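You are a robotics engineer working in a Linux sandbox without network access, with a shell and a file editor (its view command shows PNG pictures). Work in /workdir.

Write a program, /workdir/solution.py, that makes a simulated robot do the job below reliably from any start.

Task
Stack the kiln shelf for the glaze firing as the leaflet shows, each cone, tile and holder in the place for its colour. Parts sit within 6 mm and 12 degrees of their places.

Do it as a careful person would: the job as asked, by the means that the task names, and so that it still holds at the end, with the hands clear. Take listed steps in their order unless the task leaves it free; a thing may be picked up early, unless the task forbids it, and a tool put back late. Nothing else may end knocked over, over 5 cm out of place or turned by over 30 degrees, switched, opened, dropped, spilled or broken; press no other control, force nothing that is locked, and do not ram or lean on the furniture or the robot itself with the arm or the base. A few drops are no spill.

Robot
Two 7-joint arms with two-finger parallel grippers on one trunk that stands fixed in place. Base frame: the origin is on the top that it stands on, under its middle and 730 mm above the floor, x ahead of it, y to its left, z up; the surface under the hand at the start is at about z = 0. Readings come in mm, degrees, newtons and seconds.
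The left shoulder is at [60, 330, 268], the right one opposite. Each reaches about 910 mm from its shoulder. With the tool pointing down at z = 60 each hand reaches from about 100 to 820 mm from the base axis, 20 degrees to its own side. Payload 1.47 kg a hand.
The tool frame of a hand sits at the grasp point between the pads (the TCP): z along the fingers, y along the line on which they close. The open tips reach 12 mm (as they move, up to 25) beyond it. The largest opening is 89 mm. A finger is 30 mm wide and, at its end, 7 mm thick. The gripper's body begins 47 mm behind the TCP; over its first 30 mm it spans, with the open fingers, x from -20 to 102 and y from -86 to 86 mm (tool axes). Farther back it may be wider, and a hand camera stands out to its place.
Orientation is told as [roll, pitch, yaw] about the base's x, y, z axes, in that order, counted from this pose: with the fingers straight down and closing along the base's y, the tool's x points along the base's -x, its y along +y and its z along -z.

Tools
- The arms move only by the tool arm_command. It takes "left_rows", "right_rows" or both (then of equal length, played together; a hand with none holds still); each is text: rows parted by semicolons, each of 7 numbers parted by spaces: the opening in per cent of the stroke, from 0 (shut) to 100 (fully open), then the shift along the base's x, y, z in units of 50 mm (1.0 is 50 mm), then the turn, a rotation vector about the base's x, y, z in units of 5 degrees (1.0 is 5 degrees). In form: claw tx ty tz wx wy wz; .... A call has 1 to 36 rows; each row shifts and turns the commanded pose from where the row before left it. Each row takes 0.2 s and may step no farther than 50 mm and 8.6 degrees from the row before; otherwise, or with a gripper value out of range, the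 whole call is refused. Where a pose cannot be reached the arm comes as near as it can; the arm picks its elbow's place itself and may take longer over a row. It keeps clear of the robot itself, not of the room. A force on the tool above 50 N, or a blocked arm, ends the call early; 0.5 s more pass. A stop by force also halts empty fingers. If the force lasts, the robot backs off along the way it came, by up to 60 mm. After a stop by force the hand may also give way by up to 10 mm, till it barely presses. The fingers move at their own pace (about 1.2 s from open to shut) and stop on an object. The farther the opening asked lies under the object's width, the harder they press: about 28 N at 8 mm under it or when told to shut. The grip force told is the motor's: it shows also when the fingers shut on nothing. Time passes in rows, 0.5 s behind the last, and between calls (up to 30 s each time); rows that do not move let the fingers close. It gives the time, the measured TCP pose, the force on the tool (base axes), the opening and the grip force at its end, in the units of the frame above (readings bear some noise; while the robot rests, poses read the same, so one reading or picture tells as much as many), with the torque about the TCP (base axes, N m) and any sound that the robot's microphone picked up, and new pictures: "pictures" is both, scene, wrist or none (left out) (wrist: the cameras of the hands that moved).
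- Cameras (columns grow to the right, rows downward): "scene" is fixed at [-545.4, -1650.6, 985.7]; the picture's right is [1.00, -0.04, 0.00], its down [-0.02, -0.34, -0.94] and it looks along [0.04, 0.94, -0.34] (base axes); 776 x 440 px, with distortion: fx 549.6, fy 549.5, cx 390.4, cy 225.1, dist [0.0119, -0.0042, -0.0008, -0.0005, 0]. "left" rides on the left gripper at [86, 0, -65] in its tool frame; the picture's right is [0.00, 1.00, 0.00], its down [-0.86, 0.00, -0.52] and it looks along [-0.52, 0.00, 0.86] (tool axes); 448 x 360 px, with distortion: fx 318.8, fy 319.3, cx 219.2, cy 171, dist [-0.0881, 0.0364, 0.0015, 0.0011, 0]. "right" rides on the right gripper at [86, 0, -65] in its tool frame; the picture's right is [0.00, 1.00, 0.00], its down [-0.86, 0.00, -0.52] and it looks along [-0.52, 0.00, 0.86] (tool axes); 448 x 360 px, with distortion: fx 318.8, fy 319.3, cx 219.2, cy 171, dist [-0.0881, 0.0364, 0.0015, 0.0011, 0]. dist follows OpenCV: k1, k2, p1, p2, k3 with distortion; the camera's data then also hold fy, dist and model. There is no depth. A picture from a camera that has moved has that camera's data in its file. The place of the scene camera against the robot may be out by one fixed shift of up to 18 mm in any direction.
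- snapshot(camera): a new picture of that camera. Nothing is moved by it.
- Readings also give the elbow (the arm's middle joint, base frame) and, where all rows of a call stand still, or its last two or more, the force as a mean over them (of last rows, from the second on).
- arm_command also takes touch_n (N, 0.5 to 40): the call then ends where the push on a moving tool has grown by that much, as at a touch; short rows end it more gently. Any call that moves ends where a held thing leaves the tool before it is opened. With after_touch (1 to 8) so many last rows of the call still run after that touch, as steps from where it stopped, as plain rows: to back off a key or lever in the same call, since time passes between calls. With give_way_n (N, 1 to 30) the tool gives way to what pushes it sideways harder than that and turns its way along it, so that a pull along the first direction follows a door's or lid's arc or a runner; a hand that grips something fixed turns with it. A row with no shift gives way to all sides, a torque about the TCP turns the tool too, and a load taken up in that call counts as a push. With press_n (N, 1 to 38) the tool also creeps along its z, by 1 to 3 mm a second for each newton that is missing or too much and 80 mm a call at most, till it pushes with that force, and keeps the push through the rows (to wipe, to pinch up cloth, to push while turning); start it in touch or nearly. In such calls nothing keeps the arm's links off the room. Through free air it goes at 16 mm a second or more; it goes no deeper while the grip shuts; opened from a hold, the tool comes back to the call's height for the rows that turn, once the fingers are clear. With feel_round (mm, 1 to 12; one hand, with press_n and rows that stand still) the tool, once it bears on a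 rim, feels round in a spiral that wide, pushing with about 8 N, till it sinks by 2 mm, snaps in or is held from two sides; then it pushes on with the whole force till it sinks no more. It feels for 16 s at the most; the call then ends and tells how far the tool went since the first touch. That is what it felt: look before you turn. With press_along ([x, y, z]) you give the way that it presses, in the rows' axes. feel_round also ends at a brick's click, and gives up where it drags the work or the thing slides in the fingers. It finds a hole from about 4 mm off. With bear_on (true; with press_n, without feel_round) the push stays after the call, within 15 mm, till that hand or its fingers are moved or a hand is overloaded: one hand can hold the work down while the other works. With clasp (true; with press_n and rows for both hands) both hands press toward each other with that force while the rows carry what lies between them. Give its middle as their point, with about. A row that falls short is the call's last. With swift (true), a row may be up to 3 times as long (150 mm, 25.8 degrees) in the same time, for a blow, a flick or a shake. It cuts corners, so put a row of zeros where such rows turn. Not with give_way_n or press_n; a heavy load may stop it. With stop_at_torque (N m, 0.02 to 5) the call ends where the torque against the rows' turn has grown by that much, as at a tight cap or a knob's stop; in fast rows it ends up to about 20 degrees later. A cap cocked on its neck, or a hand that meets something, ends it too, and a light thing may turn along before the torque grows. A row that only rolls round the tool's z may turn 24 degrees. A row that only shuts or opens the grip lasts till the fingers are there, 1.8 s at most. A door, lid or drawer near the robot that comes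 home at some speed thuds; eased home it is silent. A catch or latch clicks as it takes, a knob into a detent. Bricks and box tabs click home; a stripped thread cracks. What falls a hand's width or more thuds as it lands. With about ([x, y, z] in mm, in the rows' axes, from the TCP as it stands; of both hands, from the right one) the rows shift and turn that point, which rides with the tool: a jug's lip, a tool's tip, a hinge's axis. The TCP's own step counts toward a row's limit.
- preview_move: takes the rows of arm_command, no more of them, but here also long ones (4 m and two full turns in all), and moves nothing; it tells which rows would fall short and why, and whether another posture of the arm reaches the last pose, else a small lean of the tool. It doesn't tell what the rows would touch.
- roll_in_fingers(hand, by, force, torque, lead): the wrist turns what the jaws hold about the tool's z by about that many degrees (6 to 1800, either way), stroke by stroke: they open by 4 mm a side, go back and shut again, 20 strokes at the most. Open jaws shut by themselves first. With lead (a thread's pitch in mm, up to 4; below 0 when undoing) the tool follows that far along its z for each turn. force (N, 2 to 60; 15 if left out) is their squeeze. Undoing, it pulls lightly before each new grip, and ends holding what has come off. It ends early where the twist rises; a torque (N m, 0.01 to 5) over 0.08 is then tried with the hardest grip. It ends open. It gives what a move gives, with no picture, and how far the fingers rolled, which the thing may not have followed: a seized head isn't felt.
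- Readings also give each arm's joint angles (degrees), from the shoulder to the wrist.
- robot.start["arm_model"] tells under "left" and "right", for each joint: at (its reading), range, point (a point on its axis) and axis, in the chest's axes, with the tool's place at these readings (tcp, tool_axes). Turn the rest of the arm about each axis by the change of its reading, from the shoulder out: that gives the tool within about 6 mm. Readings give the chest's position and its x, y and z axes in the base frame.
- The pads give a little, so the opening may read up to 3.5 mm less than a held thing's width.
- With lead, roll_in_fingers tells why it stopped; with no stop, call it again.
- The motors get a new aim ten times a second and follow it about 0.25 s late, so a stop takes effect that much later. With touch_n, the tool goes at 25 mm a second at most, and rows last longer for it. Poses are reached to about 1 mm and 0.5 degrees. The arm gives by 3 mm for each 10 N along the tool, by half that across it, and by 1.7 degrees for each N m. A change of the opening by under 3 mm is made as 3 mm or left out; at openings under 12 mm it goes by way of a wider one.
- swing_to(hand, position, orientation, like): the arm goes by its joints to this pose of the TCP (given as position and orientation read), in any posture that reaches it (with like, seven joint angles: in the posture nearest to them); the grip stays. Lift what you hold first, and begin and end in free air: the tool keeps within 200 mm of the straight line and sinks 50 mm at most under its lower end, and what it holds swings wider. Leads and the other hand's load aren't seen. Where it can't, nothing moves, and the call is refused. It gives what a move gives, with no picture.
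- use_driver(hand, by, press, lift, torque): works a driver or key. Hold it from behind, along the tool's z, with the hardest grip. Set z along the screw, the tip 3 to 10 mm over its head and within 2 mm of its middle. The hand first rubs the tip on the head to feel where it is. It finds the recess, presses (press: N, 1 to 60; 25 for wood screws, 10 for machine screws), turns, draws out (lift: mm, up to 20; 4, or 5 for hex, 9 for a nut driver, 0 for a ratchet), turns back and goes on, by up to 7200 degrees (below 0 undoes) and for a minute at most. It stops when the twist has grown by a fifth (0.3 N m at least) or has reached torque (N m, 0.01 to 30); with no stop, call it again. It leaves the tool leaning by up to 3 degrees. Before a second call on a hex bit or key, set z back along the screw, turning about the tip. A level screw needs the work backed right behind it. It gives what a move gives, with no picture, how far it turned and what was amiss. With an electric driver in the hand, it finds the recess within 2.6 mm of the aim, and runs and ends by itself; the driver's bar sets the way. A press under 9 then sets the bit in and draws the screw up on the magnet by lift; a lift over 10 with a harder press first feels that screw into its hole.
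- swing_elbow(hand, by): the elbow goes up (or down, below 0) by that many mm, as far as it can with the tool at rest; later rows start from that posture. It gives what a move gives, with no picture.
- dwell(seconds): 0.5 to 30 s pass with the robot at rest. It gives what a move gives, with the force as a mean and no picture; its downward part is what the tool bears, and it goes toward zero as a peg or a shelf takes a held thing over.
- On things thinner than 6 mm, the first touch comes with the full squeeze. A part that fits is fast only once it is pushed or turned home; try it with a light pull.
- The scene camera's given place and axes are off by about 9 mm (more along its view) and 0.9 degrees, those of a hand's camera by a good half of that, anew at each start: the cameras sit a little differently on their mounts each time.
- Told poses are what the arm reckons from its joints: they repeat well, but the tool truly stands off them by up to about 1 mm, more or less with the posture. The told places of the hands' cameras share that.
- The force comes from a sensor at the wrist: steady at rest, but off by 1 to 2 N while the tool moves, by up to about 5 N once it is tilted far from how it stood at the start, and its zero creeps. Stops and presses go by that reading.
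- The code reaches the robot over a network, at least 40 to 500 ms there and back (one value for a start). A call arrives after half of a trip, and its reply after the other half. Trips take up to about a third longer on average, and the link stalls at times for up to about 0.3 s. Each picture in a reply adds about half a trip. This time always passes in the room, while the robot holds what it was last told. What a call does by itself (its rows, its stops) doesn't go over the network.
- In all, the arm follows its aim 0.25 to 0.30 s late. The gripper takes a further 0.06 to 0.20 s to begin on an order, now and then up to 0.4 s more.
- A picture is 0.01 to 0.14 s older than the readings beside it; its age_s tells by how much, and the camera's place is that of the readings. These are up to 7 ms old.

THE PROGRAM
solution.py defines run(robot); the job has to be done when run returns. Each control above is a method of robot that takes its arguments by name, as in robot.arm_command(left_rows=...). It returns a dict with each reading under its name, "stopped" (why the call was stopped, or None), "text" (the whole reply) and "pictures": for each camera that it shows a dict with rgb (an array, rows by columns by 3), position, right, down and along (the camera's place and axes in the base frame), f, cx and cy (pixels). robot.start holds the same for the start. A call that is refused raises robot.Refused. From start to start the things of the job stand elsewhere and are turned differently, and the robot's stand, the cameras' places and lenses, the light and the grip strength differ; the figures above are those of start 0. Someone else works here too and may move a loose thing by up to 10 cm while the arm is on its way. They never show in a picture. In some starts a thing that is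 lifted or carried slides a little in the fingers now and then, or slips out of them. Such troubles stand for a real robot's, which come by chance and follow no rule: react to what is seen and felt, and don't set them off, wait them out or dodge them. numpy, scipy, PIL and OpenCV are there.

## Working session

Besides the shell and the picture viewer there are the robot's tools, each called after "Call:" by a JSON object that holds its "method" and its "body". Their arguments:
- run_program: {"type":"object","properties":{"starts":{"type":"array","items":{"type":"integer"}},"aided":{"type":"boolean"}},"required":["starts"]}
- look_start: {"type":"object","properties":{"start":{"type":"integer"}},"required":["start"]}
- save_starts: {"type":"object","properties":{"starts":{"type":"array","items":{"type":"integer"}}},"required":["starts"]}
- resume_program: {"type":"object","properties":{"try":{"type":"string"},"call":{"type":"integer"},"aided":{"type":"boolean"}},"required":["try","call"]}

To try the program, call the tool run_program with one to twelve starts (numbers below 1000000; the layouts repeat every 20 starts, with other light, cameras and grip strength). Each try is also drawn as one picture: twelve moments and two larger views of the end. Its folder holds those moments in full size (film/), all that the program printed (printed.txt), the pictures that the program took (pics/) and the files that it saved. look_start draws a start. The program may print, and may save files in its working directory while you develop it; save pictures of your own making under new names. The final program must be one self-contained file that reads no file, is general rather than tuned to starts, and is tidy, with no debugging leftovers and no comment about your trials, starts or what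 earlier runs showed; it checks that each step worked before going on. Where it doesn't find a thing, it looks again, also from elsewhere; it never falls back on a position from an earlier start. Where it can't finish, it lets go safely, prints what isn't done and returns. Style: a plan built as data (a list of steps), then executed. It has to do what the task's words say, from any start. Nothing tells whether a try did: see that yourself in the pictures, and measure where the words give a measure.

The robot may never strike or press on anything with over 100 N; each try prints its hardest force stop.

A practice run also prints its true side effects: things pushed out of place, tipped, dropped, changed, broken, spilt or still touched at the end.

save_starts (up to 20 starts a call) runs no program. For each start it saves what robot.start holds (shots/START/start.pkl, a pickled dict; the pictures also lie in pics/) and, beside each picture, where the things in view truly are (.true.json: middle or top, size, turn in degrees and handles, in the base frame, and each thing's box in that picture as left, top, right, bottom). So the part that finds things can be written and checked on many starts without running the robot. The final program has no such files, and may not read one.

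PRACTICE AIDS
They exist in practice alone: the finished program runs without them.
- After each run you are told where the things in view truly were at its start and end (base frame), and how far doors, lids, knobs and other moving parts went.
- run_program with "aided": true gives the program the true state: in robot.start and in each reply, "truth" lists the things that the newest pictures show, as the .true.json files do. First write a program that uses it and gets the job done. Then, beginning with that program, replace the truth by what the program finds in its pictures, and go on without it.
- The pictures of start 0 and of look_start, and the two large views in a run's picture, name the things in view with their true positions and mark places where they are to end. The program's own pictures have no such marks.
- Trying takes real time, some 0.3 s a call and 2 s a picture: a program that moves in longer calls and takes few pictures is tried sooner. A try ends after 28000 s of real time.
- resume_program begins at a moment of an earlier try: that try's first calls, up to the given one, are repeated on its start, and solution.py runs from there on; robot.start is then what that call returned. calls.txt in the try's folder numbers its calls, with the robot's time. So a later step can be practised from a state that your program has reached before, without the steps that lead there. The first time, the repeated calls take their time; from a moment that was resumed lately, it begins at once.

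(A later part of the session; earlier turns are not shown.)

```bash
cd /workdir && cat src/c_vision.py src/d_find.py
```

```text
# ---------------------------------------------------------------- pictures

OPPONENT = np.array([[0.33, 0.34, 0.33], [1.0, -1.0, 0.0], [0.5, 0.5, -1.0]], np.float32)

# A colour is a streak from light to shade in (log red/green, log blue/green), and the streak's width.
COLOURS = {"blue": ((-0.09, 0.22), (-0.18, 0.50), 0.10), "green": ((-0.22, -0.21), (-0.30, -0.55), 0.14),
           "pink": ((0.30, 0.00), (0.38, -0.08), 0.12), "yellow": ((0.08, -0.48), (0.20, -0.95), 0.12),
           "red": ((0.41, -0.24), (0.90, -0.80), 0.13), "white": ((0.01, -0.03), (0.05, -0.09), 0.06),
           "grey": ((0.07, -0.13), (0.22, -0.50), 0.08), "tan": ((0.10, -0.21), (0.24, -0.60), 0.08)}
MARK_TINT = (0.10, -0.16)


def colour_match(tint, brightness, colour):
    light, shade, width = (np.float32(value) for value in COLOURS[colour])
    share = ((tint - light) @ (shade - light) / np.square(shade - light).sum()).clip(0, 1)
    off = np.square(tint - light - share[..., None] * (shade - light)).sum(axis=-1)
    return np.exp(-off / width ** 2) * (brightness / 25 - 0.4).clip(0, 1)


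@dataclass
class Camera:
    """What is learned about a hand camera: how it truly sits, and its colour cast."""
    mount: np.ndarray = field(default_factory=pose)
    cast: np.ndarray = field(default_factory=lambda: np.zeros(2, np.float32))


class View:
    """One picture of a hand camera."""

    def __init__(self, picture, camera, tool, opening):
        self.camera, self.tool = camera, tool
        axes = np.column_stack([picture["right"], picture["down"], picture["along"]])
        self.told = pose(picture["position"], Rotation.from_matrix(axes).as_matrix())
        self.focal = np.array([picture["f"], picture.get("fy", picture["f"])])
        self.middle = np.array([picture["cx"], picture["cy"]])
        self.lens = np.array(picture.get("dist", np.zeros(5)), float)
        self.rgb = np.asarray(picture["rgb"], np.float32)
        self.size = np.array(self.rgb.shape[1::-1])
        self.channels = cv2.GaussianBlur(self.rgb @ OPPONENT.T, (0, 0), 0.6)
        logs = np.log(cv2.GaussianBlur(self.rgb, (0, 0), 0.9) + 6)
        self.tint = np.dstack([logs[..., 0] - logs[..., 1], logs[..., 2] - logs[..., 1]])
        self.grain = float(np.median(np.linalg.norm(np.diff(self.channels, axis=1), axis=2)))
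        self.fingers = finger_solids(opening + 1.0, grow=2.0)
        self.matches = {}

    @property
    def frame(self):
        return self.told @ self.camera.mount

    @property
    def eye(self):
        return self.frame[:3, 3]

    def project(self, points, frame=None):
        local = apply(inverse(self.frame if frame is None else frame), points)
        flat = local[..., :2] / np.maximum(local[..., 2:], 1e-3)
        x, y = np.clip(flat[..., 0], -1.4, 1.4), np.clip(flat[..., 1], -1.4, 1.4)
        k1, k2, p1, p2, k3 = self.lens
        square = x * x + y * y
        gain = 1 + square * (k1 + square * (k2 + square * k3))
        bent = np.stack([x * gain + 2 * p1 * x * y + p2 * (square + 2 * x * x),
                         y * gain + p1 * (square + 2 * y * y) + 2 * p2 * x * y], axis=-1)
        return bent * self.focal + self.middle

    def shows(self, points, blockers=()):
        """Which points lie in the picture, behind neither the fingers nor the given things."""
        pixels = self.project(points)
        shown = np.all((pixels > 4) & (pixels < self.size - 5), axis=1)
        own_eye = self.eye
        for solids, frame, grow in self.bodies(blockers):
            local, eye = (points - frame[:3, 3]) @ frame[:3, :3], (own_eye - frame[:3, 3]) @ frame[:3, :3]
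            for solid in solids:
                shown[shown] = ~solid.hides(local[shown], eye, grow)
        return shown

    def bodies(self, blockers):
        return [(self.fingers, self.tool, 0.0)] + [(thing.shape.solids, thing.pose, thing.halo) for thing in blockers]

    def covered(self, blockers):
        """A mask of the pixels that the fingers and the given things take up."""
        mask = np.zeros(self.rgb.shape[:2], np.float32)
        for solids, frame, grow in self.bodies(blockers):
            for solid in solids:
                corners = solid.corners + 1.5 * grow * np.sign(solid.corners - solid.middle)
                cv2.fillConvexPoly(mask, cv2.convexHull(self.project(apply(frame, corners)).round().astype(np.int32)), 1.0)
        return mask

    def likeness(self, colour):
        """How well each pixel matches a colour, from 0 to 1."""
        if colour not in self.matches:
            self.matches[colour] = colour_match(self.tint - self.camera.cast, self.channels[..., 0], colour)
        return self.matches[colour]


def sample(image, pixels):
    """The image at these pixels (rows of them), read between its own."""
    pixels = pixels.astype(np.float32)
    return cv2.remap(image, pixels[..., 0], pixels[..., 1], cv2.INTER_CUBIC, borderMode=cv2.BORDER_REPLICATE)


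class Floor:
    """A grid on a level plane, onto which pictures are laid."""

    def __init__(self, low, high, step):
        self.step = step
        self.xy = np.stack(np.meshgrid(np.arange(low[0], high[0], step), np.arange(low[1], high[1], step), indexing="ij"), axis=-1)

    def lay(self, view, image, z, blockers):
        pixels = view.project(np.dstack([self.xy, np.full(self.xy.shape[:2], z)]))
        seen = np.all((pixels > 2) & (pixels < view.size - 3), axis=2)
        return sample(image, pixels), seen & (sample(view.covered(blockers), pixels) < 0.1)

    def peaks(self, score, count, apart):
        score, cells = score.copy(), []
        for _ in range(count):
            cell = np.unravel_index(score.argmax(), score.shape)
            if score[cell] <= 0:
                break
            cells.append(cell)
            score[np.linalg.norm(self.xy - self.xy[cell], axis=2) < apart] = 0
        return cells


# ---------------------------------------------------------------- fitting shapes to pictures

LIKELY, SURE = 0.45, 0.68      # grades of agreement between a pose and the pictures

# How far a fit may shift a part along x, y, z and turn it about them.
LEVEL = (30, 30, 0.01, 0.01, 0.01, 30)
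TIPPED = (30, 30, 4, 8, 8, 30)


@dataclass
class Trace:
    """Edge points of a shape, and where a picture shows an edge near each."""
    view: View
    points: np.ndarray
    pixels: np.ndarray
    normals: np.ndarray
    offsets: np.ndarray
    lengths: np.ndarray
    found: np.ndarray
    ways: np.ndarray            # the axis of the shape along which each edge mainly runs
    zoom: float                 # by how much all allowances in pixels are widened, as the camera is so near

    def misses(self, at, frame=None):
        return ((self.view.project(apply(at, self.points), frame) - self.pixels) * self.normals).sum(axis=1) - self.offsets


def trace(view, kind, at, reach, blockers=(), by_colour=False):
    """Looks across each visible edge for the nearest strong step; by_colour, for the end of the part's colour."""
    shape, eye = kind.shape, apply(inverse(at), view.eye)
    shown, outline = shape.visible(eye)
    index = np.flatnonzero(shown & outline & ~shape.bare if by_colour else shown)
    index = index[view.shows(apply(at, shape.points[index]), blockers)]
    points, outline = shape.points[index], outline[index]
    across = unit(np.cross(shape.tangents[index], eye - points))
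    across *= np.where((across * shape.faces[index].sum(axis=1)).sum(axis=1) < 0, -1, 1)[:, None]
    beside = points + 1.5 * across
    for solid in shape.solids:
        outline &= ~solid.hides(2 * beside - eye, eye, 0.0)
    pixels = view.project(apply(at, points))
    along = view.project(apply(at, points + shape.tangents[index])) - pixels
    outward = view.project(apply(at, points + across)) - pixels
    lengths = np.linalg.norm(along, axis=1) / np.maximum(np.linalg.norm(outward, axis=1), 1e-6) * shape.lengths[index]
    keep = (outline | (not by_colour)) & (lengths > 0.3 * shape.lengths[index])
    if not keep.any():
        return None
    index, points, pixels, along = index[keep], points[keep], pixels[keep], unit(along[keep])
    lengths = lengths[keep] * np.where(shape.bare[index], 0.4, 1.0)
    normals = along[:, ::-1] * [-1, 1]
    normals *= np.sign((normals * outward[keep]).sum(axis=1))[:, None]

    zoom = max(1.0, 200 / np.linalg.norm(eye - kind.middle))
    reach = round(reach * zoom)
    steps = np.arange(-reach - 2, reach + 2.1, 0.5)
    line = pixels[:, None] + steps[:, None] * normals[:, None]
    if by_colour:
        profile = sample(view.likeness(kind.colour), line)
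        slope, least = profile[:, 2:-4] - profile[:, 4:-2], 0.08
    else:
        profile = sum(sample(view.channels, line + aside * along[:, None]) for aside in (-1.3, 0, 1.3)) / 3
        slope, least = np.linalg.norm(profile[:, 2:-4] - profile[:, 4:-2], axis=2), 1.2 + 1.2 * view.grain
    peak = (slope[:, 1:-1] >= slope[:, 2:]) & (slope[:, 1:-1] > slope[:, :-2]) & (slope[:, 1:-1] > least)
    merit = peak * np.sqrt(slope[:, 1:-1].clip(0)) * np.exp(-(steps[4:-4] / reach) ** 2)
    if kind.vivid and not by_colour:
        match = sample(view.likeness(kind.colour), line)
        merit *= (np.maximum(match[:, :-8], match[:, 8:]) > 0.3) | shape.bare[index, None]
    best, each = merit.argmax(axis=1) + 1, np.arange(len(points))
    before, top, after = (slope[each, best + k] for k in (-1, 0, 1))
    offsets = steps[best + 3] + np.clip(0.25 * (before - after) / np.minimum(before - 2 * top + after, -1e-6), -0.5, 0.5)
    return Trace(view, points, pixels, normals, offsets, lengths, merit.max(axis=1) > 0,
                 np.abs(shape.tangents[index]).argmax(axis=1), zoom)


def traces(views, kind, at, reach, blockers=(), by_colour=False):
    return [t for t in (trace(view, kind, at, reach, blockers, by_colour) for view in views) if t is not None]


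def solve(misses, start, weights, spread, scale):
    """Robust least squares on misses in pixels, with each unknown drawn toward zero by its spread."""
    x, prior = np.array(start, float), np.diag(1 / np.square(np.asarray(spread, float)))
    base = misses(x)
    slopes = np.column_stack([(misses(x + nudge) - base) / 0.05 for nudge in 0.05 * np.eye(len(x))])
    step = np.zeros(len(x))
    for _ in range(5):
        weighted = slopes.T * (weights / (1 + ((base + slopes @ step) / scale) ** 2) ** 2)
        step = -np.linalg.solve(weighted @ slopes + prior, weighted @ base + prior @ x)
    return x + step


def fit(kind, start, views, spread, reaches=(5, 3, 2), blockers=(), by_colour=False, pivot=None):
    """The pose near start at which the shape's edges lie on those of the pictures."""
    pivot = pose(apply(start, kind.middle)) if pivot is None else pivot
    local, x = inverse(pivot) @ start, np.zeros(6)
    for reach in reaches:
        seen = traces(views, kind, pivot @ twist(x) @ local, reach, blockers, by_colour)
        if not seen:
            break
        weights = np.concatenate([t.found * t.lengths / max(t.lengths.sum(), 40 * kind.shape.spacing) for t in seen]) * 40
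        x = solve(lambda y: np.concatenate([t.misses(pivot @ twist(y) @ local) / t.zoom for t in seen]),
                  x, weights, spread, 0.7 * reach)
    return pivot @ twist(x) @ local


def skin_match(kind, at, views, blockers=()):
    """How far a part's visible skin has the part's colour in the pictures, from 0 to 1."""
    matches = []
    for view in views:
        facing = (kind.shape.skin_normals @ at[:3, :3].T * unit(view.eye - apply(at, kind.shape.skin))).sum(axis=1) > 0.2
        skin = apply(at, kind.shape.skin[facing])
        skin = skin[view.shows(skin, blockers)]
        if len(skin):
            matches.append(sample(view.likeness(kind.colour), view.project(skin)[None])[0])
    return min(1.0, np.concatenate(matches).mean() / 0.45) if matches else 0.0


def agreement(kind, at, views, blockers=(), unseen=0.0):
    """How far the pictures bear out a pose, from 0 to 1; unseen where they show too little of the part."""
    seen = traces(views, kind, at, 2, blockers)
    shown = sum((np.bincount(t.ways, t.lengths, 3) for t in seen), np.zeros(3))
    if shown.sum() < min(0.12 * kind.shape.lengths.sum(), 80 * len(views)):
        return unseen
    met = sum(np.bincount(t.ways, t.lengths * t.found * np.exp(-(t.offsets / (kind.slack * t.zoom)) ** 2), 3) for t in seen)
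    edges = met.sum() / shown.sum()
    weakest = ((met + 10 * edges) / (shown + 10))[:2].min()
    return min(edges, weakest + 0.2) * skin_match(kind, at, views, blockers)


# ---------------------------------------------------------------- searching pictures for a part


def search_by_top(kind, rest, views, floor, count, blockers=()):
    """Poses at which the upper edges of a part, lying as in rest, match the pictures."""
    shape = kind.shape
    points, tangents = apply(rest, shape.points), shape.tangents @ rest[:3, :3].T
    on_top = (points[:, 2] > points[:, 2].max() - 9) & ((shape.faces @ rest[2, :3]).max(axis=1) > 0.4) & ~shape.bare
    z, points, tangents = points[on_top, 2].mean(), points[on_top, :2] @ [1, 1j], tangents[on_top, :2] @ [1, 1j]
    grain, cover = np.zeros(floor.xy.shape[:2], np.complex64), np.zeros(floor.xy.shape[:2], np.float32)
    for view in views:
        laid, seen = floor.lay(view, view.channels, z, blockers)
        slope = (np.square(cv2.Sobel(laid, -1, 0, 1) + 1j * cv2.Sobel(laid, -1, 1, 0)) / 64).sum(axis=2)
        if kind.vivid:
            slope *= cv2.dilate(floor.lay(view, view.likeness(kind.colour), z, ())[0], np.ones((3, 3))) > 0.3
        grain += seen * slope / (np.abs(slope) + (1.5 + view.grain) ** 2)
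        cover += seen
    grain /= np.maximum(cover, 1) + 0.25
    spectrum = fft.fft2(ndimage.gaussian_filter(grain, 0.7))
    best, best_yaw = np.zeros(cover.shape), np.zeros(cover.shape)
    for yaw in np.arange(0, 360, np.degrees(1.5 * floor.step / np.abs(points).max())):
        spin = np.exp(1j * np.radians(yaw))
        cells = points * spin / floor.step
        stencil = np.zeros_like(grain)
        np.add.at(stencil, (np.rint(cells.real).astype(int) % grain.shape[0], np.rint(cells.imag).astype(int) % grain.shape[1]),
                  -(tangents * spin) ** 2 / len(points))
        score = fft.ifft2(spectrum * fft.fft2(stencil).conj()).real
        best_yaw[score > best] = yaw
        best = np.maximum(best, score)
    return [upright(*floor.xy[cell], 0, best_yaw[cell]) @ rest for cell in floor.peaks(best, count, 12)]


def search_by_colour(kind, z, views, floor, count, blockers=()):
    """Places at height z where all pictures show a patch of the part's colour and about its size."""
    disc = cv2.getStructuringElement(cv2.MORPH_ELLIPSE, (int(kind.patch / floor.step) | 1,) * 2)
    total, cover = np.zeros(floor.xy.shape[:2], np.float32), np.zeros(floor.xy.shape[:2], np.float32)
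    for view in views:
        laid, seen = floor.lay(view, view.likeness(kind.colour), z, blockers)
        total += seen * cv2.morphologyEx(laid.clip(0, 1), cv2.MORPH_TOPHAT, disc)
        cover += seen
    score = ndimage.gaussian_filter((total / (cover + 1)) ** 2, kind.patch / 8 / floor.step)
    return [floor.xy[cell] for cell in floor.peaks(score - 0.01, count, kind.patch / 3)]


def nearest_views(views, point, blockers, count=5):
    showing = [view for view in views if view.shows(point[None], blockers)[0]]
    return sorted(showing, key=lambda view: np.linalg.norm(view.eye - point))[:count]


def best_fits(kind, tries, views, spread, blockers, keep=4):
    """The most promising of some rough poses, fitted, with their agreement; the best first."""
    if kind.patch and kind.vivid:
        tries = [fit(kind, at, views[:3], spread, (kind.patch // 8 + 4, 8, 4), blockers, by_colour=True) for at in tries]
    results = []
    for at in sorted(tries, key=lambda at: -agreement(kind, at, views[:3], blockers))[:keep]:
        for reaches in ((5, 4, 3), (4, 3, 2)):
            at = fit(kind, at, views, spread, reaches, blockers)
        results.append((agreement(kind, at, views, blockers), at))
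    return sorted(results, key=lambda result: -result[0])


def locate(kind, rest, views, floor, spread, blockers, count=4):
    """Poses that a part, lying about as in rest, may have on the floor's grid, with their agreement."""
    if kind.patch and (tilt_of(rest) < 1 or kind.shape.rounded.any()):
        starts = [[upright(*xy, 0, yaw) @ rest for yaw in np.arange(0, kind.period, 45)]
                  for xy in search_by_colour(kind, apply(rest, kind.middle)[2], views, floor, count, blockers)]
    else:
        starts = [[at] for at in search_by_top(kind, rest, views, floor, count, blockers)]
    results = []
    for tries in starts:
        near = nearest_views(views, apply(tries[0], kind.middle), blockers)
        if not near or skin_match(kind, tries[0], near, blockers) < 0.25:
            continue
        fits = best_fits(kind, tries, near, spread, blockers)
        if spread is TIPPED and fits[0][0] > 0.3:
            tipped = [turned(at, turn(turn(Z, way) @ X, 16), kind.middle) for _, at in fits[:2] for way in range(0, 360, 90)]
            fits += best_fits(kind, tipped, near, spread, blockers, 2)
        results += fits
        if max(score for score, _ in results) > SURE:
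            break
    return results


def calibrate(camera, views, sightings):
    """Finds how a hand camera truly sits, from its views of the shelf's marks. Gives the shelf's pose.

    The sightings are those views in which the shelf was found, each with the pose that fits it alone.
    Each view may be shifted a little, since the arm stands off its readings by up to a millimetre.
    """
    start = upright(*sightings[0][1][:2, 3], BOARD_TOP, yaw_of(sightings[0][1]))
    seen = [t for view, at in sightings for t in traces([view], SHELF, at, 2)]
    x = np.zeros(12 + 3 * len(views))
    spread = [6, 6, 8, 0.6, 0.6, 0.6, 50, 50, 0.3, 0.02, 0.02, 20] + [0.25] * 3 * len(views)

    def misses(y):
        shifts = dict(zip(views, y[12:].reshape(-1, 3)))
        return np.concatenate([t.misses(start @ twist(y[6:12]), shifted(t.view.told, shifts[t.view]) @ twist(y[:6])) for t in seen])

    for scale, reach in ((40, 0), (10, 0), (3, 6), (3, 4), (1.5, 3), (1.0, 3), (1.0, 0)):
        x = solve(misses, x, np.concatenate([t.found for t in seen]), spread, scale)
        camera.mount, shelf = twist(x[:6]), start @ twist(x[6:12])
        if reach:
            seen = traces(views, SHELF, shelf, reach)
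    mark = apply(shelf, [(SETTER_X + dx, dy, SHELF_THICK) for dx in (-15, 0, 15) for dy in range(-70, 71, 10)])
    tints = np.vstack([sample(view.tint, view.project(mark)[None])[0][view.shows(mark)] for view in views])
    camera.cast = np.median(tints, axis=0) - np.float32(MARK_TINT)
    for view in views:
        view.matches.clear()
    return shelf
```

```bash
cd /workdir && cat src/e_arm.py src/f_world.py
```

```text
# ---------------------------------------------------------------- the arms

SIDES = {"left": 1, "right": -1}
WRIST = 247.0                   # from the TCP back to the wrist's joints
HOPELESS = 150.0                # the strain of a pose that is not worth trying
MOST_ROWS = 36


class Trouble(Exception):
    """A move or a check that did not come out as it should."""


def heading(frame):
    """The yaw of a tool pose, and the lean that is left when the yaw is taken out."""
    spin = Rotation.from_matrix(frame[:3, :3] @ FINGERS_DOWN).as_quat(canonical=True)
    yaw = np.degrees(2 * np.arctan2(spin[2], spin[3]))
    return yaw, turn_vector(turn(Z, -yaw) @ frame[:3, :3] @ FINGERS_DOWN)


def camera_pose(target, away, yaw, pitch):
    """The tool pose from which the hand camera looks at a point."""
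    axes = tool_axes(yaw, pitch)
    return pose(np.asarray(target) - axes @ (CAMERA_LOOKS * away + CAMERA_AT), axes)


class Arm:
    def __init__(self, robot, name):
        self.robot, self.name, self.side = robot, name, SIDES[name]
        self.shoulder = np.array(robot.start["chest position"]) + robot.start["arm_model"][name]["point"][0]
        self.camera = Camera()
        self.reply = robot.start
        self.aim = self.tool
        self.asked_opening = STROKE
        self.grip, self.load_at = None, None        # while it carries a part: how, and the part's pose in the tool's axes

    @property
    def tool(self):
        roll, pitch, yaw = self.reply[f"{self.name}_orientation"]
        return pose(self.reply[f"{self.name}_position"], tool_axes(yaw, pitch, roll))

    @property
    def opening(self):
        return self.reply[f"{self.name}_gripper_width"]

    @property
    def joints(self):
        return self.reply[f"{self.name}_joint angles"]

    @property
    def load(self):
        return self.tool @ self.load_at

    def holds(self, width):
        return -4.0 < self.opening - width < 2.0

    def bearing(self, frame):
        out = frame[:3, 3] - self.shoulder
        return np.degrees(np.arctan2(out[1], out[0]))

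    def winding(self, frame):
        """About how far the wrist is wound at a pose, 0 to 360 degrees; both ends are its stops."""
        return self.side * (heading(frame)[0] - self.bearing(frame)) % 360

    def strain(self, tool):
        """A cost for poses that lean, wind the wrist near its stops, lie far out or come close to either shoulder."""
        wrist = tool[:3, 3] - WRIST * tool[:3, 2]
        own, other = (np.linalg.norm((wrist - self.shoulder * (1, side, 1))[:2]) for side in (1, -1))
        wound, lean = abs(self.winding(tool) - 180), 180 - tilt_of(tool)
        if wound > 165 or not 140 < own < 730 or other < 150:
            return HOPELESS
        return (lean / (7 if tool[2, 0] < -0.1 else 10) + max(0.0, wound - 125) / 6
                + max(0.0, own - 480) / 50 + max(0.0, 230 - own) / 8 + max(0.0, 240 - other) / 8)

    def route(self, goals, step, swivel):
        """Poses along straight lines through the goals, turning the way round that the wrist can."""
        points, start = [], self.aim
        by_joint = self.joints[6] + 180
        wound = by_joint + wrap(self.winding(start) - by_joint)
        for end in goals:
            (yaw, lean), (end_yaw, end_lean) = heading(start), heading(end)
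            swept = self.bearing(end) - self.bearing(start)
            swing = wrap(end_yaw - yaw)
            if abs(swing) > 15 or abs(swept) > 15:
                swing = self.side * (self.winding(end) - wound) + swept
            wound += self.side * (swing - swept)
            angle = abs(swing) + np.linalg.norm(end_lean - lean)
            count = int(np.ceil(max(distance(start, end) / step, angle / swivel, 0.5)))
            for share in np.arange(1, count + 1) / count:
                points.append(pose(start[:3, 3] + share * (end[:3, 3] - start[:3, 3]),
                                   turn(Z, yaw + share * swing) @ turn(lean + share * (end_lean - lean), 1.0) @ FINGERS_DOWN))
            start = end
        return points

    def rows(self, goals, step, swivel):
        points = [self.aim] + self.route(goals, step, swivel)
        return [np.r_[(end[:3, 3] - start[:3, 3]) / 50, turn_vector(end[:3, :3] @ start[:3, :3].T) / 5]
                for start, end in zip(points, points[1:])]

    def as_text(self, rows):
        claw = np.clip(100 * self.asked_opening / STROKE, 0, 100)
        return {f"{self.name}_rows": ";".join(" ".join(f"{v:.5f}" for v in (claw, *row)) for row in rows)}

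    def can_reach(self, *goals):
        try:
            return "fall short" not in self.robot.preview_move(**self.as_text(self.rows(goals, 160.0, 60.0)))["text"]
        except self.robot.Refused:
            return False

    def move(self, *goals, step=40.0, swivel=8.0, opening=None, picture=False, **guard):
        """Goes through the poses in straight lines, as near as it can. Gives whether a touch ended the move."""
        if opening is not None:
            self.asked_opening = opening
        rows = self.rows(goals, step, swivel) + [np.zeros(6)] * (picture or not goals)
        for first in range(0, len(rows), MOST_ROWS):
            last = first + MOST_ROWS >= len(rows)
            self.reply = self.robot.arm_command(**self.as_text(rows[first:first + MOST_ROWS]), **guard,
                                                **({"pictures": "wrist"} if picture and last else {}))
            if self.reply["stopped"]:
                self.aim = self.tool
                if guard and "as much as was asked" in self.reply["stopped"]:
                    return True
                raise Trouble(f"the {self.name} arm {self.reply['stopped']}")
        if goals and (distance(goals[-1], self.tool) > 2.0 or angle_between(goals[-1], self.tool) > 1.5):
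            self.aim = self.tool
        elif goals:
            self.aim = shifted(goals[-1], 0.2 * (self.tool[:3, 3] - goals[-1][:3, 3]))
        return False

    def go(self, *goals, **how):
        """A move that has to arrive."""
        if self.move(*goals, **how):
            raise Trouble(f"the {self.name} hand touched something on its way")
        if distance(goals[-1], self.tool) > 5 or angle_between(goals[-1], self.tool) > 4:
            raise Trouble(f"the {self.name} arm fell short")

    def swing(self, goal):
        """Goes by the joints to a pose with the fingers down, in the posture with the elbow straight up."""
        like = [-self.side * self.bearing(goal), -45, 0, 135, 0, 85, self.winding(goal) - 180]
        with contextlib.suppress(self.robot.Refused):
            self.reply = self.robot.swing_to(hand=self.name, position=list(goal[:3, 3]),
                                             orientation=[0, 0, heading(goal)[0]], like=like)
            self.aim = self.tool

    def view(self):
        if self.name not in self.reply.get("pictures", {}):
            self.move(picture=True)
        return View(self.reply["pictures"][self.name], self.camera, self.tool, self.opening)


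# ---------------------------------------------------------------- what stands where

RUNNER_TOP = 22.0


@dataclass(eq=False)
class Thing:
    kind: Kind
    pose: np.ndarray = None     # None while it is in a hand, or not found
    halo: float = 2.0           # the room that a hand leaves it
    last: np.ndarray = None     # where it was when it went missing

    @property
    def shape(self):
        return self.kind.shape

    @property
    def middle(self):
        return apply(self.pose, self.kind.middle)


@dataclass(eq=False)
class Place:
    """Where a part is to be put, in the axes of the thing that carries it."""
    base: Thing
    offset: np.ndarray
    sunk: float = 0.0           # how deep it goes into a socket or slot

    @property
    def pose(self):
        return self.base.pose @ self.offset

    def spins(self, kind):
        """The place in each turn in which a symmetric part fits it."""
        return [Place(self.base, self.offset @ upright(0, 0, 0, yaw), self.sunk) for yaw in np.arange(0, 360, kind.period)]


class Relief:
    """How high some things stand over the table, on a grid of a millimetre."""
    CORNER, SIZE = np.array([-150, -750]), np.array([1000, 1500])

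    def __init__(self, things):
        self.top = np.zeros(self.SIZE, np.float32)
        for thing in things:
            for solid in thing.shape.solids:
                self.add(solid, shifted(thing.pose, np.r_[-self.CORNER, 0]), thing.halo)

    def add(self, solid, frame, halo):
        corners, normals = apply(frame, solid.corners), solid.normals @ frame[:3, :3].T
        offsets = solid.offsets - normals @ frame[:3, 3] - halo * np.linalg.norm(normals[:, :2], axis=1)
        low, high = (np.clip(end, 0, self.SIZE).astype(int)
                     for end in (corners[:, :2].min(axis=0) - halo, corners[:, :2].max(axis=0) + halo + 2))
        window = np.s_[low[0]:high[0], low[1]:high[1]]
        cells, sides, up = np.dstack(np.mgrid[window]), ConvexHull(corners[:, :2]).equations, normals[:, 2] > 0.05
        inside = np.all(cells @ sides[:, :2].T + sides[:, 2] <= halo, axis=2)
        heights = (-(cells @ normals[up, :2].T + offsets[up]) / normals[up, 2]).min(axis=2).clip(None, corners[:, 2].max())
        self.top[window] = np.maximum(self.top[window], inside * heights)

    def widen(self, by, least=0.0):
        self.top = np.maximum(cv2.dilate(self.top, np.ones((2 * by + 1,) * 2)), least)
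        return self

    def under(self, points):
        cells = np.clip(np.rint(points[..., :2] - self.CORNER).astype(int), 0, self.SIZE - 1)
        return self.top[cells[..., 0], cells[..., 1]]

    def room(self, points):
        """How far the points, or each row of them, could sink; below 0 where they are too low."""
        return (points[..., 2] - self.under(points)).min(axis=-1)

    def passing(self, way, cloud, gap):
        """The poses of a way, so high that a body passes with a gap. Between its ends the way does not dip."""
        need = ndimage.maximum_filter1d([at[2, 3] + max(0.0, gap - self.room(apply(at, cloud))) for at in way], 3)
        heights = np.minimum(np.maximum.accumulate(need), np.maximum.accumulate(need[::-1])[::-1])
        return [raised(at, height - at[2, 3]) for at, height in zip(way, heights)]


def fixture(name, frame, halo, *solids):
    shape = Shape(1.0)
    shape.solids.extend(solids)
    return Thing(Kind(name, shape, ""), frame, halo)


class World:
    def __init__(self, shelf, shoulders):
        self.shelf = Thing(SHELF, shelf, 1.0)
        self.parts = [Thing(kind) for kind in (*HOLDERS.values(), SETTER, BAT, PROP, PROP, *TILES.values(), *CONES.values())]
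        ring = 62 * np.array([(np.cos(angle), np.sin(angle)) for angle in np.arange(12) * np.pi / 6])
        column = Solid(np.vstack([at_height(ring, 0), at_height(ring, 330)]))
        leaflet = Solid([(x, y, z) for x, z in ((178, -12), (372, 253), (372, -12)) for y in (20, 485)])
        self.fixtures = [self.shelf,
                         fixture("board", shelf, 1.0, block((-160, 160), (-320, 320), (-BOARD_TOP, 0))),
                         fixture("leaflet", shelf, 10.0, leaflet),
                         *(fixture("column", pose((x, y, 0)), 5.0, column) for x, y, _ in shoulders)]

    def add_racks(self):
        """The racks stay where the tiles first stood, and the runners where the bat first lay."""
        for part in self.standing():
            if part.kind in TILES.values():
                self.fixtures.append(fixture("rack", part.pose, 1.0, block((-25, 25), (-10, 10), (0, SOCKET_DEPTH))))
            if part.kind is BAT and part.pose[2, 3] > BOARD_TOP + 5:
                self.fixtures.append(fixture("runners", part.pose, 1.0,
                                             *(block((-33, 33), (y - 10, y + 10), (-10, 0)) for y in (-55, 55))))

    def all(self, kind):
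        return [part for part in self.parts if part.kind is kind]

    def standing(self, *but):
        return [part for part in self.parts if part.pose is not None and part not in but]

    def relief(self, *but):
        return Relief(self.fixtures + self.standing(*but))

    def in_the_way(self, kind, at, *but):
        """The parts that lie on a part of this kind, or in its place; the highest first."""
        cloud = apply(at, kind.shape.cloud)
        found = [part for part in self.standing(*but)
                 if Relief([Thing(part.kind, part.pose, -2.0)]).room(cloud) < -4 - SOCKET_DEPTH * (part.kind is SETTER)]
        return sorted(found, key=lambda part: -part.middle[2])

    def levels(self, part, floor):
        """The heights at which a part may lie within a grid, the likeliest first."""
        heights, cells = np.unique(self.relief(part).under(floor.xy).round(), return_counts=True)
        wide = [heights[k] for k in np.argsort(-cells) if cells[k] * floor.step ** 2 > 2500 and heights[k] < 100]
        return list(dict.fromkeys([RUNNER_TOP] * (part.kind is BAT) + [BOARD_TOP] + wide))

    def search(self, part, views, floor, rests, spread):
        """The pose in which the views show a part within a grid; None if they do not show it."""
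        kind, others, relief = part.kind, self.standing(part), self.relief(part)

        def possible(at):
            return (-30 < relief.room(apply(at, kind.shape.cloud)) < 6
                    and all(np.linalg.norm(apply(at, kind.middle) - other.middle) > 12 for other in others))

        results = []
        for level, rest in itertools.product(self.levels(part, floor), rests):
            results += [(score, at) for score, at in locate(kind, raised(rest, level), views, floor, spread, others) if possible(at)]
            if any(score > SURE for score, _ in results):
                break
        score, at = max(results, key=lambda result: result[0], default=(0, None))
        if score < LIKELY:
            return None
        views = nearest_views(views, apply(at, kind.middle), others)
        return self.settled(part, self.likeliest(part, at, views, spread), views)

    def likeliest(self, part, at, views, spread):
        """Of the poses that look alike, that which the views show best and which is nearest to the last known."""
        kind, others = part.kind, self.standing(part)
        last = pose(at[:3, 3], self.shelf.pose[:3, :3]) if part.last is None else part.last
        poses = [at] + [fit(kind, at @ move, views, spread, (3, 2), others) for move in kind.alike if tilt_of(at @ move) < 135]
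        return max(poses, key=lambda at: agreement(kind, at, views, others) - angle_between(at, last) / 1000
                   - np.linalg.norm((at - last)[:2, 3]) / 1500)

    def settled(self, part, at, views):
        """A pose that is nearly flat on what lies under it is made so, if the views agree."""
        kind, others, flat = part.kind, self.standing(part), part.kind.levelled(at)
        floors = np.unique(self.relief(part).under(apply(flat, kind.shape.cloud)))
        gaps = np.r_[floors, floors[floors > BOARD_TOP + 1] - SOCKET_DEPTH if tilt_of(flat) < 1 else ()] - kind.span(flat)[0]
        gap = gaps[np.abs(gaps).argmin()]
        flat = fit(kind, raised(flat, gap), views, LEVEL, (4, 3, 2), others)
        near = abs(gap) < 4 and angle_between(at, flat) < 9
        return flat if near and agreement(kind, flat, views, others) > agreement(kind, at, views, others) - 0.12 else at

    def free_places(self, part, rotations):
        """Places on the board, with room round them, where a part can be put for a while in one of these turns."""
        relief, floor = self.relief(part), Floor(self.shelf.middle - (170, 330, 0), self.shelf.middle + (170, 330, 0), 4.0)
        heights = relief.under(floor.xy)
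        support = ndimage.distance_transform_edt(np.abs(heights - BOARD_TOP) < 1, floor.step)
        room = ndimage.distance_transform_edt(heights < BOARD_TOP + 15, floor.step)
        score = (support > 20) * (200 + support.clip(0, 45) + room.clip(0, 90) - 0.25 * (300 - floor.xy[..., 0]).clip(0)
                                  - 0.1 * np.linalg.norm(floor.xy - part.middle[:2], axis=2))
        relief.widen(6)
        for rotation, cell in itertools.product(rotations, floor.peaks(score, 4, 80)):
            at = pose(np.r_[floor.xy[cell], 0], rotation) @ pose(-part.kind.middle)
            at = raised(at, BOARD_TOP - part.kind.span(at)[0])
            under = relief.under(apply(at, part.shape.cloud))
            if under.max() < BOARD_TOP + 1 and np.mean(under > BOARD_TOP - 1) > 0.8:
                yield Place(self.shelf, inverse(self.shelf.pose) @ at)


# ---------------------------------------------------------------- choosing a grip

PLAYS = (10.0, 7.0, 4.0)        # gaps between the pads and a part, before it is taken and after it is let go
LEAST_ROOM, GOOD_ROOM = 1.0, 2.5


@dataclass(eq=False)
class Stance:
    """One turn of the tool on a hold, and the spots at which the TCP can then be; all in the part's axes."""
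    hold: Hold
    axes: np.ndarray
    spots: np.ndarray
    pinches: np.ndarray         # for each spot, the middle of what the pads cover
    costs: np.ndarray

    def tips(self):
        """For each spot, points round the finger tips, both shut and a little open."""
        width = self.hold.width
        rim = [(x, side * y, tip_reach(opening)) for x in (-PAD_WIDE / 2, 0, PAD_WIDE / 2) for side in (-1, 1)
               for opening, y in ((width, width / 2), (width, width / 2 + 7), (width + 2 * PLAYS[-1], width / 2 + PLAYS[-1] + 7))]
        return self.spots[:, None] + np.array(rim) @ self.axes.T


@functools.lru_cache(maxsize=None)
def stances(shape, holds):
    """All ways in which the shut jaws can sit on a part. Those that cover much of it, near its middle, cost least."""
    found = []
    for hold, lean in itertools.product(holds, range(0, 360, 15)):
        along = turn(hold.across, lean) @ -Z
        axes = np.column_stack([np.cross(hold.across, along), hold.across, along])
        middle = np.add(hold.low, hold.high) / 2
        face = np.array(list(itertools.product(*(np.arange(low + 0.5, high) if high > low else [low]
                                                 for low, high in zip(hold.low, hold.high)))))
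        x, _, z = ((face - middle) @ axes).T
        deepest = min(z.max() + 10, ((shape.corners - middle) @ along).min() - PALM - 3 + tip_reach(hold.width))
        aside, depth = np.array(list(itertools.product(range(-16, 17, 4), np.arange(z.min() + 1, deepest)))).reshape(-1, 2).T
        covered = (np.abs(x - aside[:, None]) < PAD_WIDE / 2) & (np.abs(z - depth[:, None] + PAD_LONG / 2) < PAD_LONG / 2)
        keep = covered.sum(axis=1) >= hold.least_area
        covered, aside, depth = covered[keep], aside[keep], depth[keep]
        area = covered.sum(axis=1)
        pinches = covered @ face / area[:, None]
        spots = middle + np.outer(aside, axes[:, 0]) + np.outer(depth - tip_reach(hold.width), along)
        costs = (hold.cost + 300 / area + np.abs(aside) / 20 + (depth - z.max()).clip(0) / 10
                 + np.linalg.norm((pinches - middle)[:, :2], axis=1) / 3)
        order = np.argsort(costs)
        found += [Stance(hold, axes * (side, side, 1), spots[order], pinches[order], costs[order]) for side in (1, -1)]
    return found


@dataclass(eq=False)
class Grip:
    """A way to take a part and bring it to a place."""
    arm: Arm
    part: Thing
    place: Place
    hold: Hold
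    frame: np.ndarray           # the tool in the part's axes
    pinch: np.ndarray
    taking: float               # the opening before it is taken
    leaving: float              # the opening after it is let go
    cost: float


def way_up(tool):
    """The direction nearest to straight up that runs along the pads."""
    return unit(Z - tool[2, 1] * tool[:3, 1])


def widest_opening(relief, tool, width):
    """The widest opening with which the hand has room at a pose; None if there is none."""
    openings = (min(STROKE, width + 2 * play) for play in PLAYS)
    return next((opening for opening in openings if relief.room(apply(tool, hand_cloud(opening))) >= LEAST_ROOM), None)


def clear_spot(relief, stance, ends, index):
    """The first of these spots at which the whole hand has room at both ends."""
    width = stance.hold.width
    cloud = np.vstack([hand_cloud(width), hand_cloud(width + 2 * PLAYS[-1])])
    while len(index):
        first, cloud_in_part = index[0], apply(pose(stance.spots[index[0]], stance.axes), cloud)
        lacks = [LEAST_ROOM - relief.room(apply(end, cloud_in_part)) for end in ends]
        if max(lacks) <= 0:
            return first
        for end, lack in zip(ends, lacks):
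            index = index[(stance.spots[index] - stance.spots[first]) @ end[2, :3] >= lack]
    return None


def grips(relief, arms, part, place, shunned=()):
    """The grips that are clear of other things both where the part is and at the place; the best first."""
    options = []
    for stance, spun in itertools.product(stances(part.shape, part.kind.holds), place.spins(part.kind)):
        ends = part.pose, spun.pose
        downs = [-end[2, :3] @ stance.axes for end in ends]
        if any(down[2] < -0.05 or abs(down[1]) > 0.55 for down in downs):
            continue
        room = np.min([relief.room(apply(end, stance.tips)) for end in ends], axis=0)
        costs = stance.costs + (GOOD_ROOM - room).clip(0)
        index = np.flatnonzero(room >= LEAST_ROOM)
        index = index[np.argsort(costs[index], kind="stable")]
        for arm in arms if len(index) else ():
            tools = [end @ pose(stance.spots[index[0]], stance.axes) for end in ends]
            cost = costs[index[0]] + sum(arm.strain(tool) for tool in tools)
            cost += 12 * sum(other is arm and distance(tool, tools[0]) < 25 and angle_between(tool, tools[0]) < 25
                             for other, tool in shunned)
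            if cost < HOPELESS:
                options.append((cost, arm, stance, spun, index))
    for cost, arm, stance, spun, index in sorted(options, key=lambda option: option[0]):
        spot = clear_spot(relief, stance, (part.pose, spun.pose), index)
        if spot is not None:
            frame = pose(stance.spots[spot], stance.axes)
            openings = [widest_opening(relief, end @ frame, stance.hold.width) for end in (part.pose, spun.pose)]
            yield Grip(arm, part, spun, stance.hold, frame, stance.pinches[spot], *openings, cost)
```

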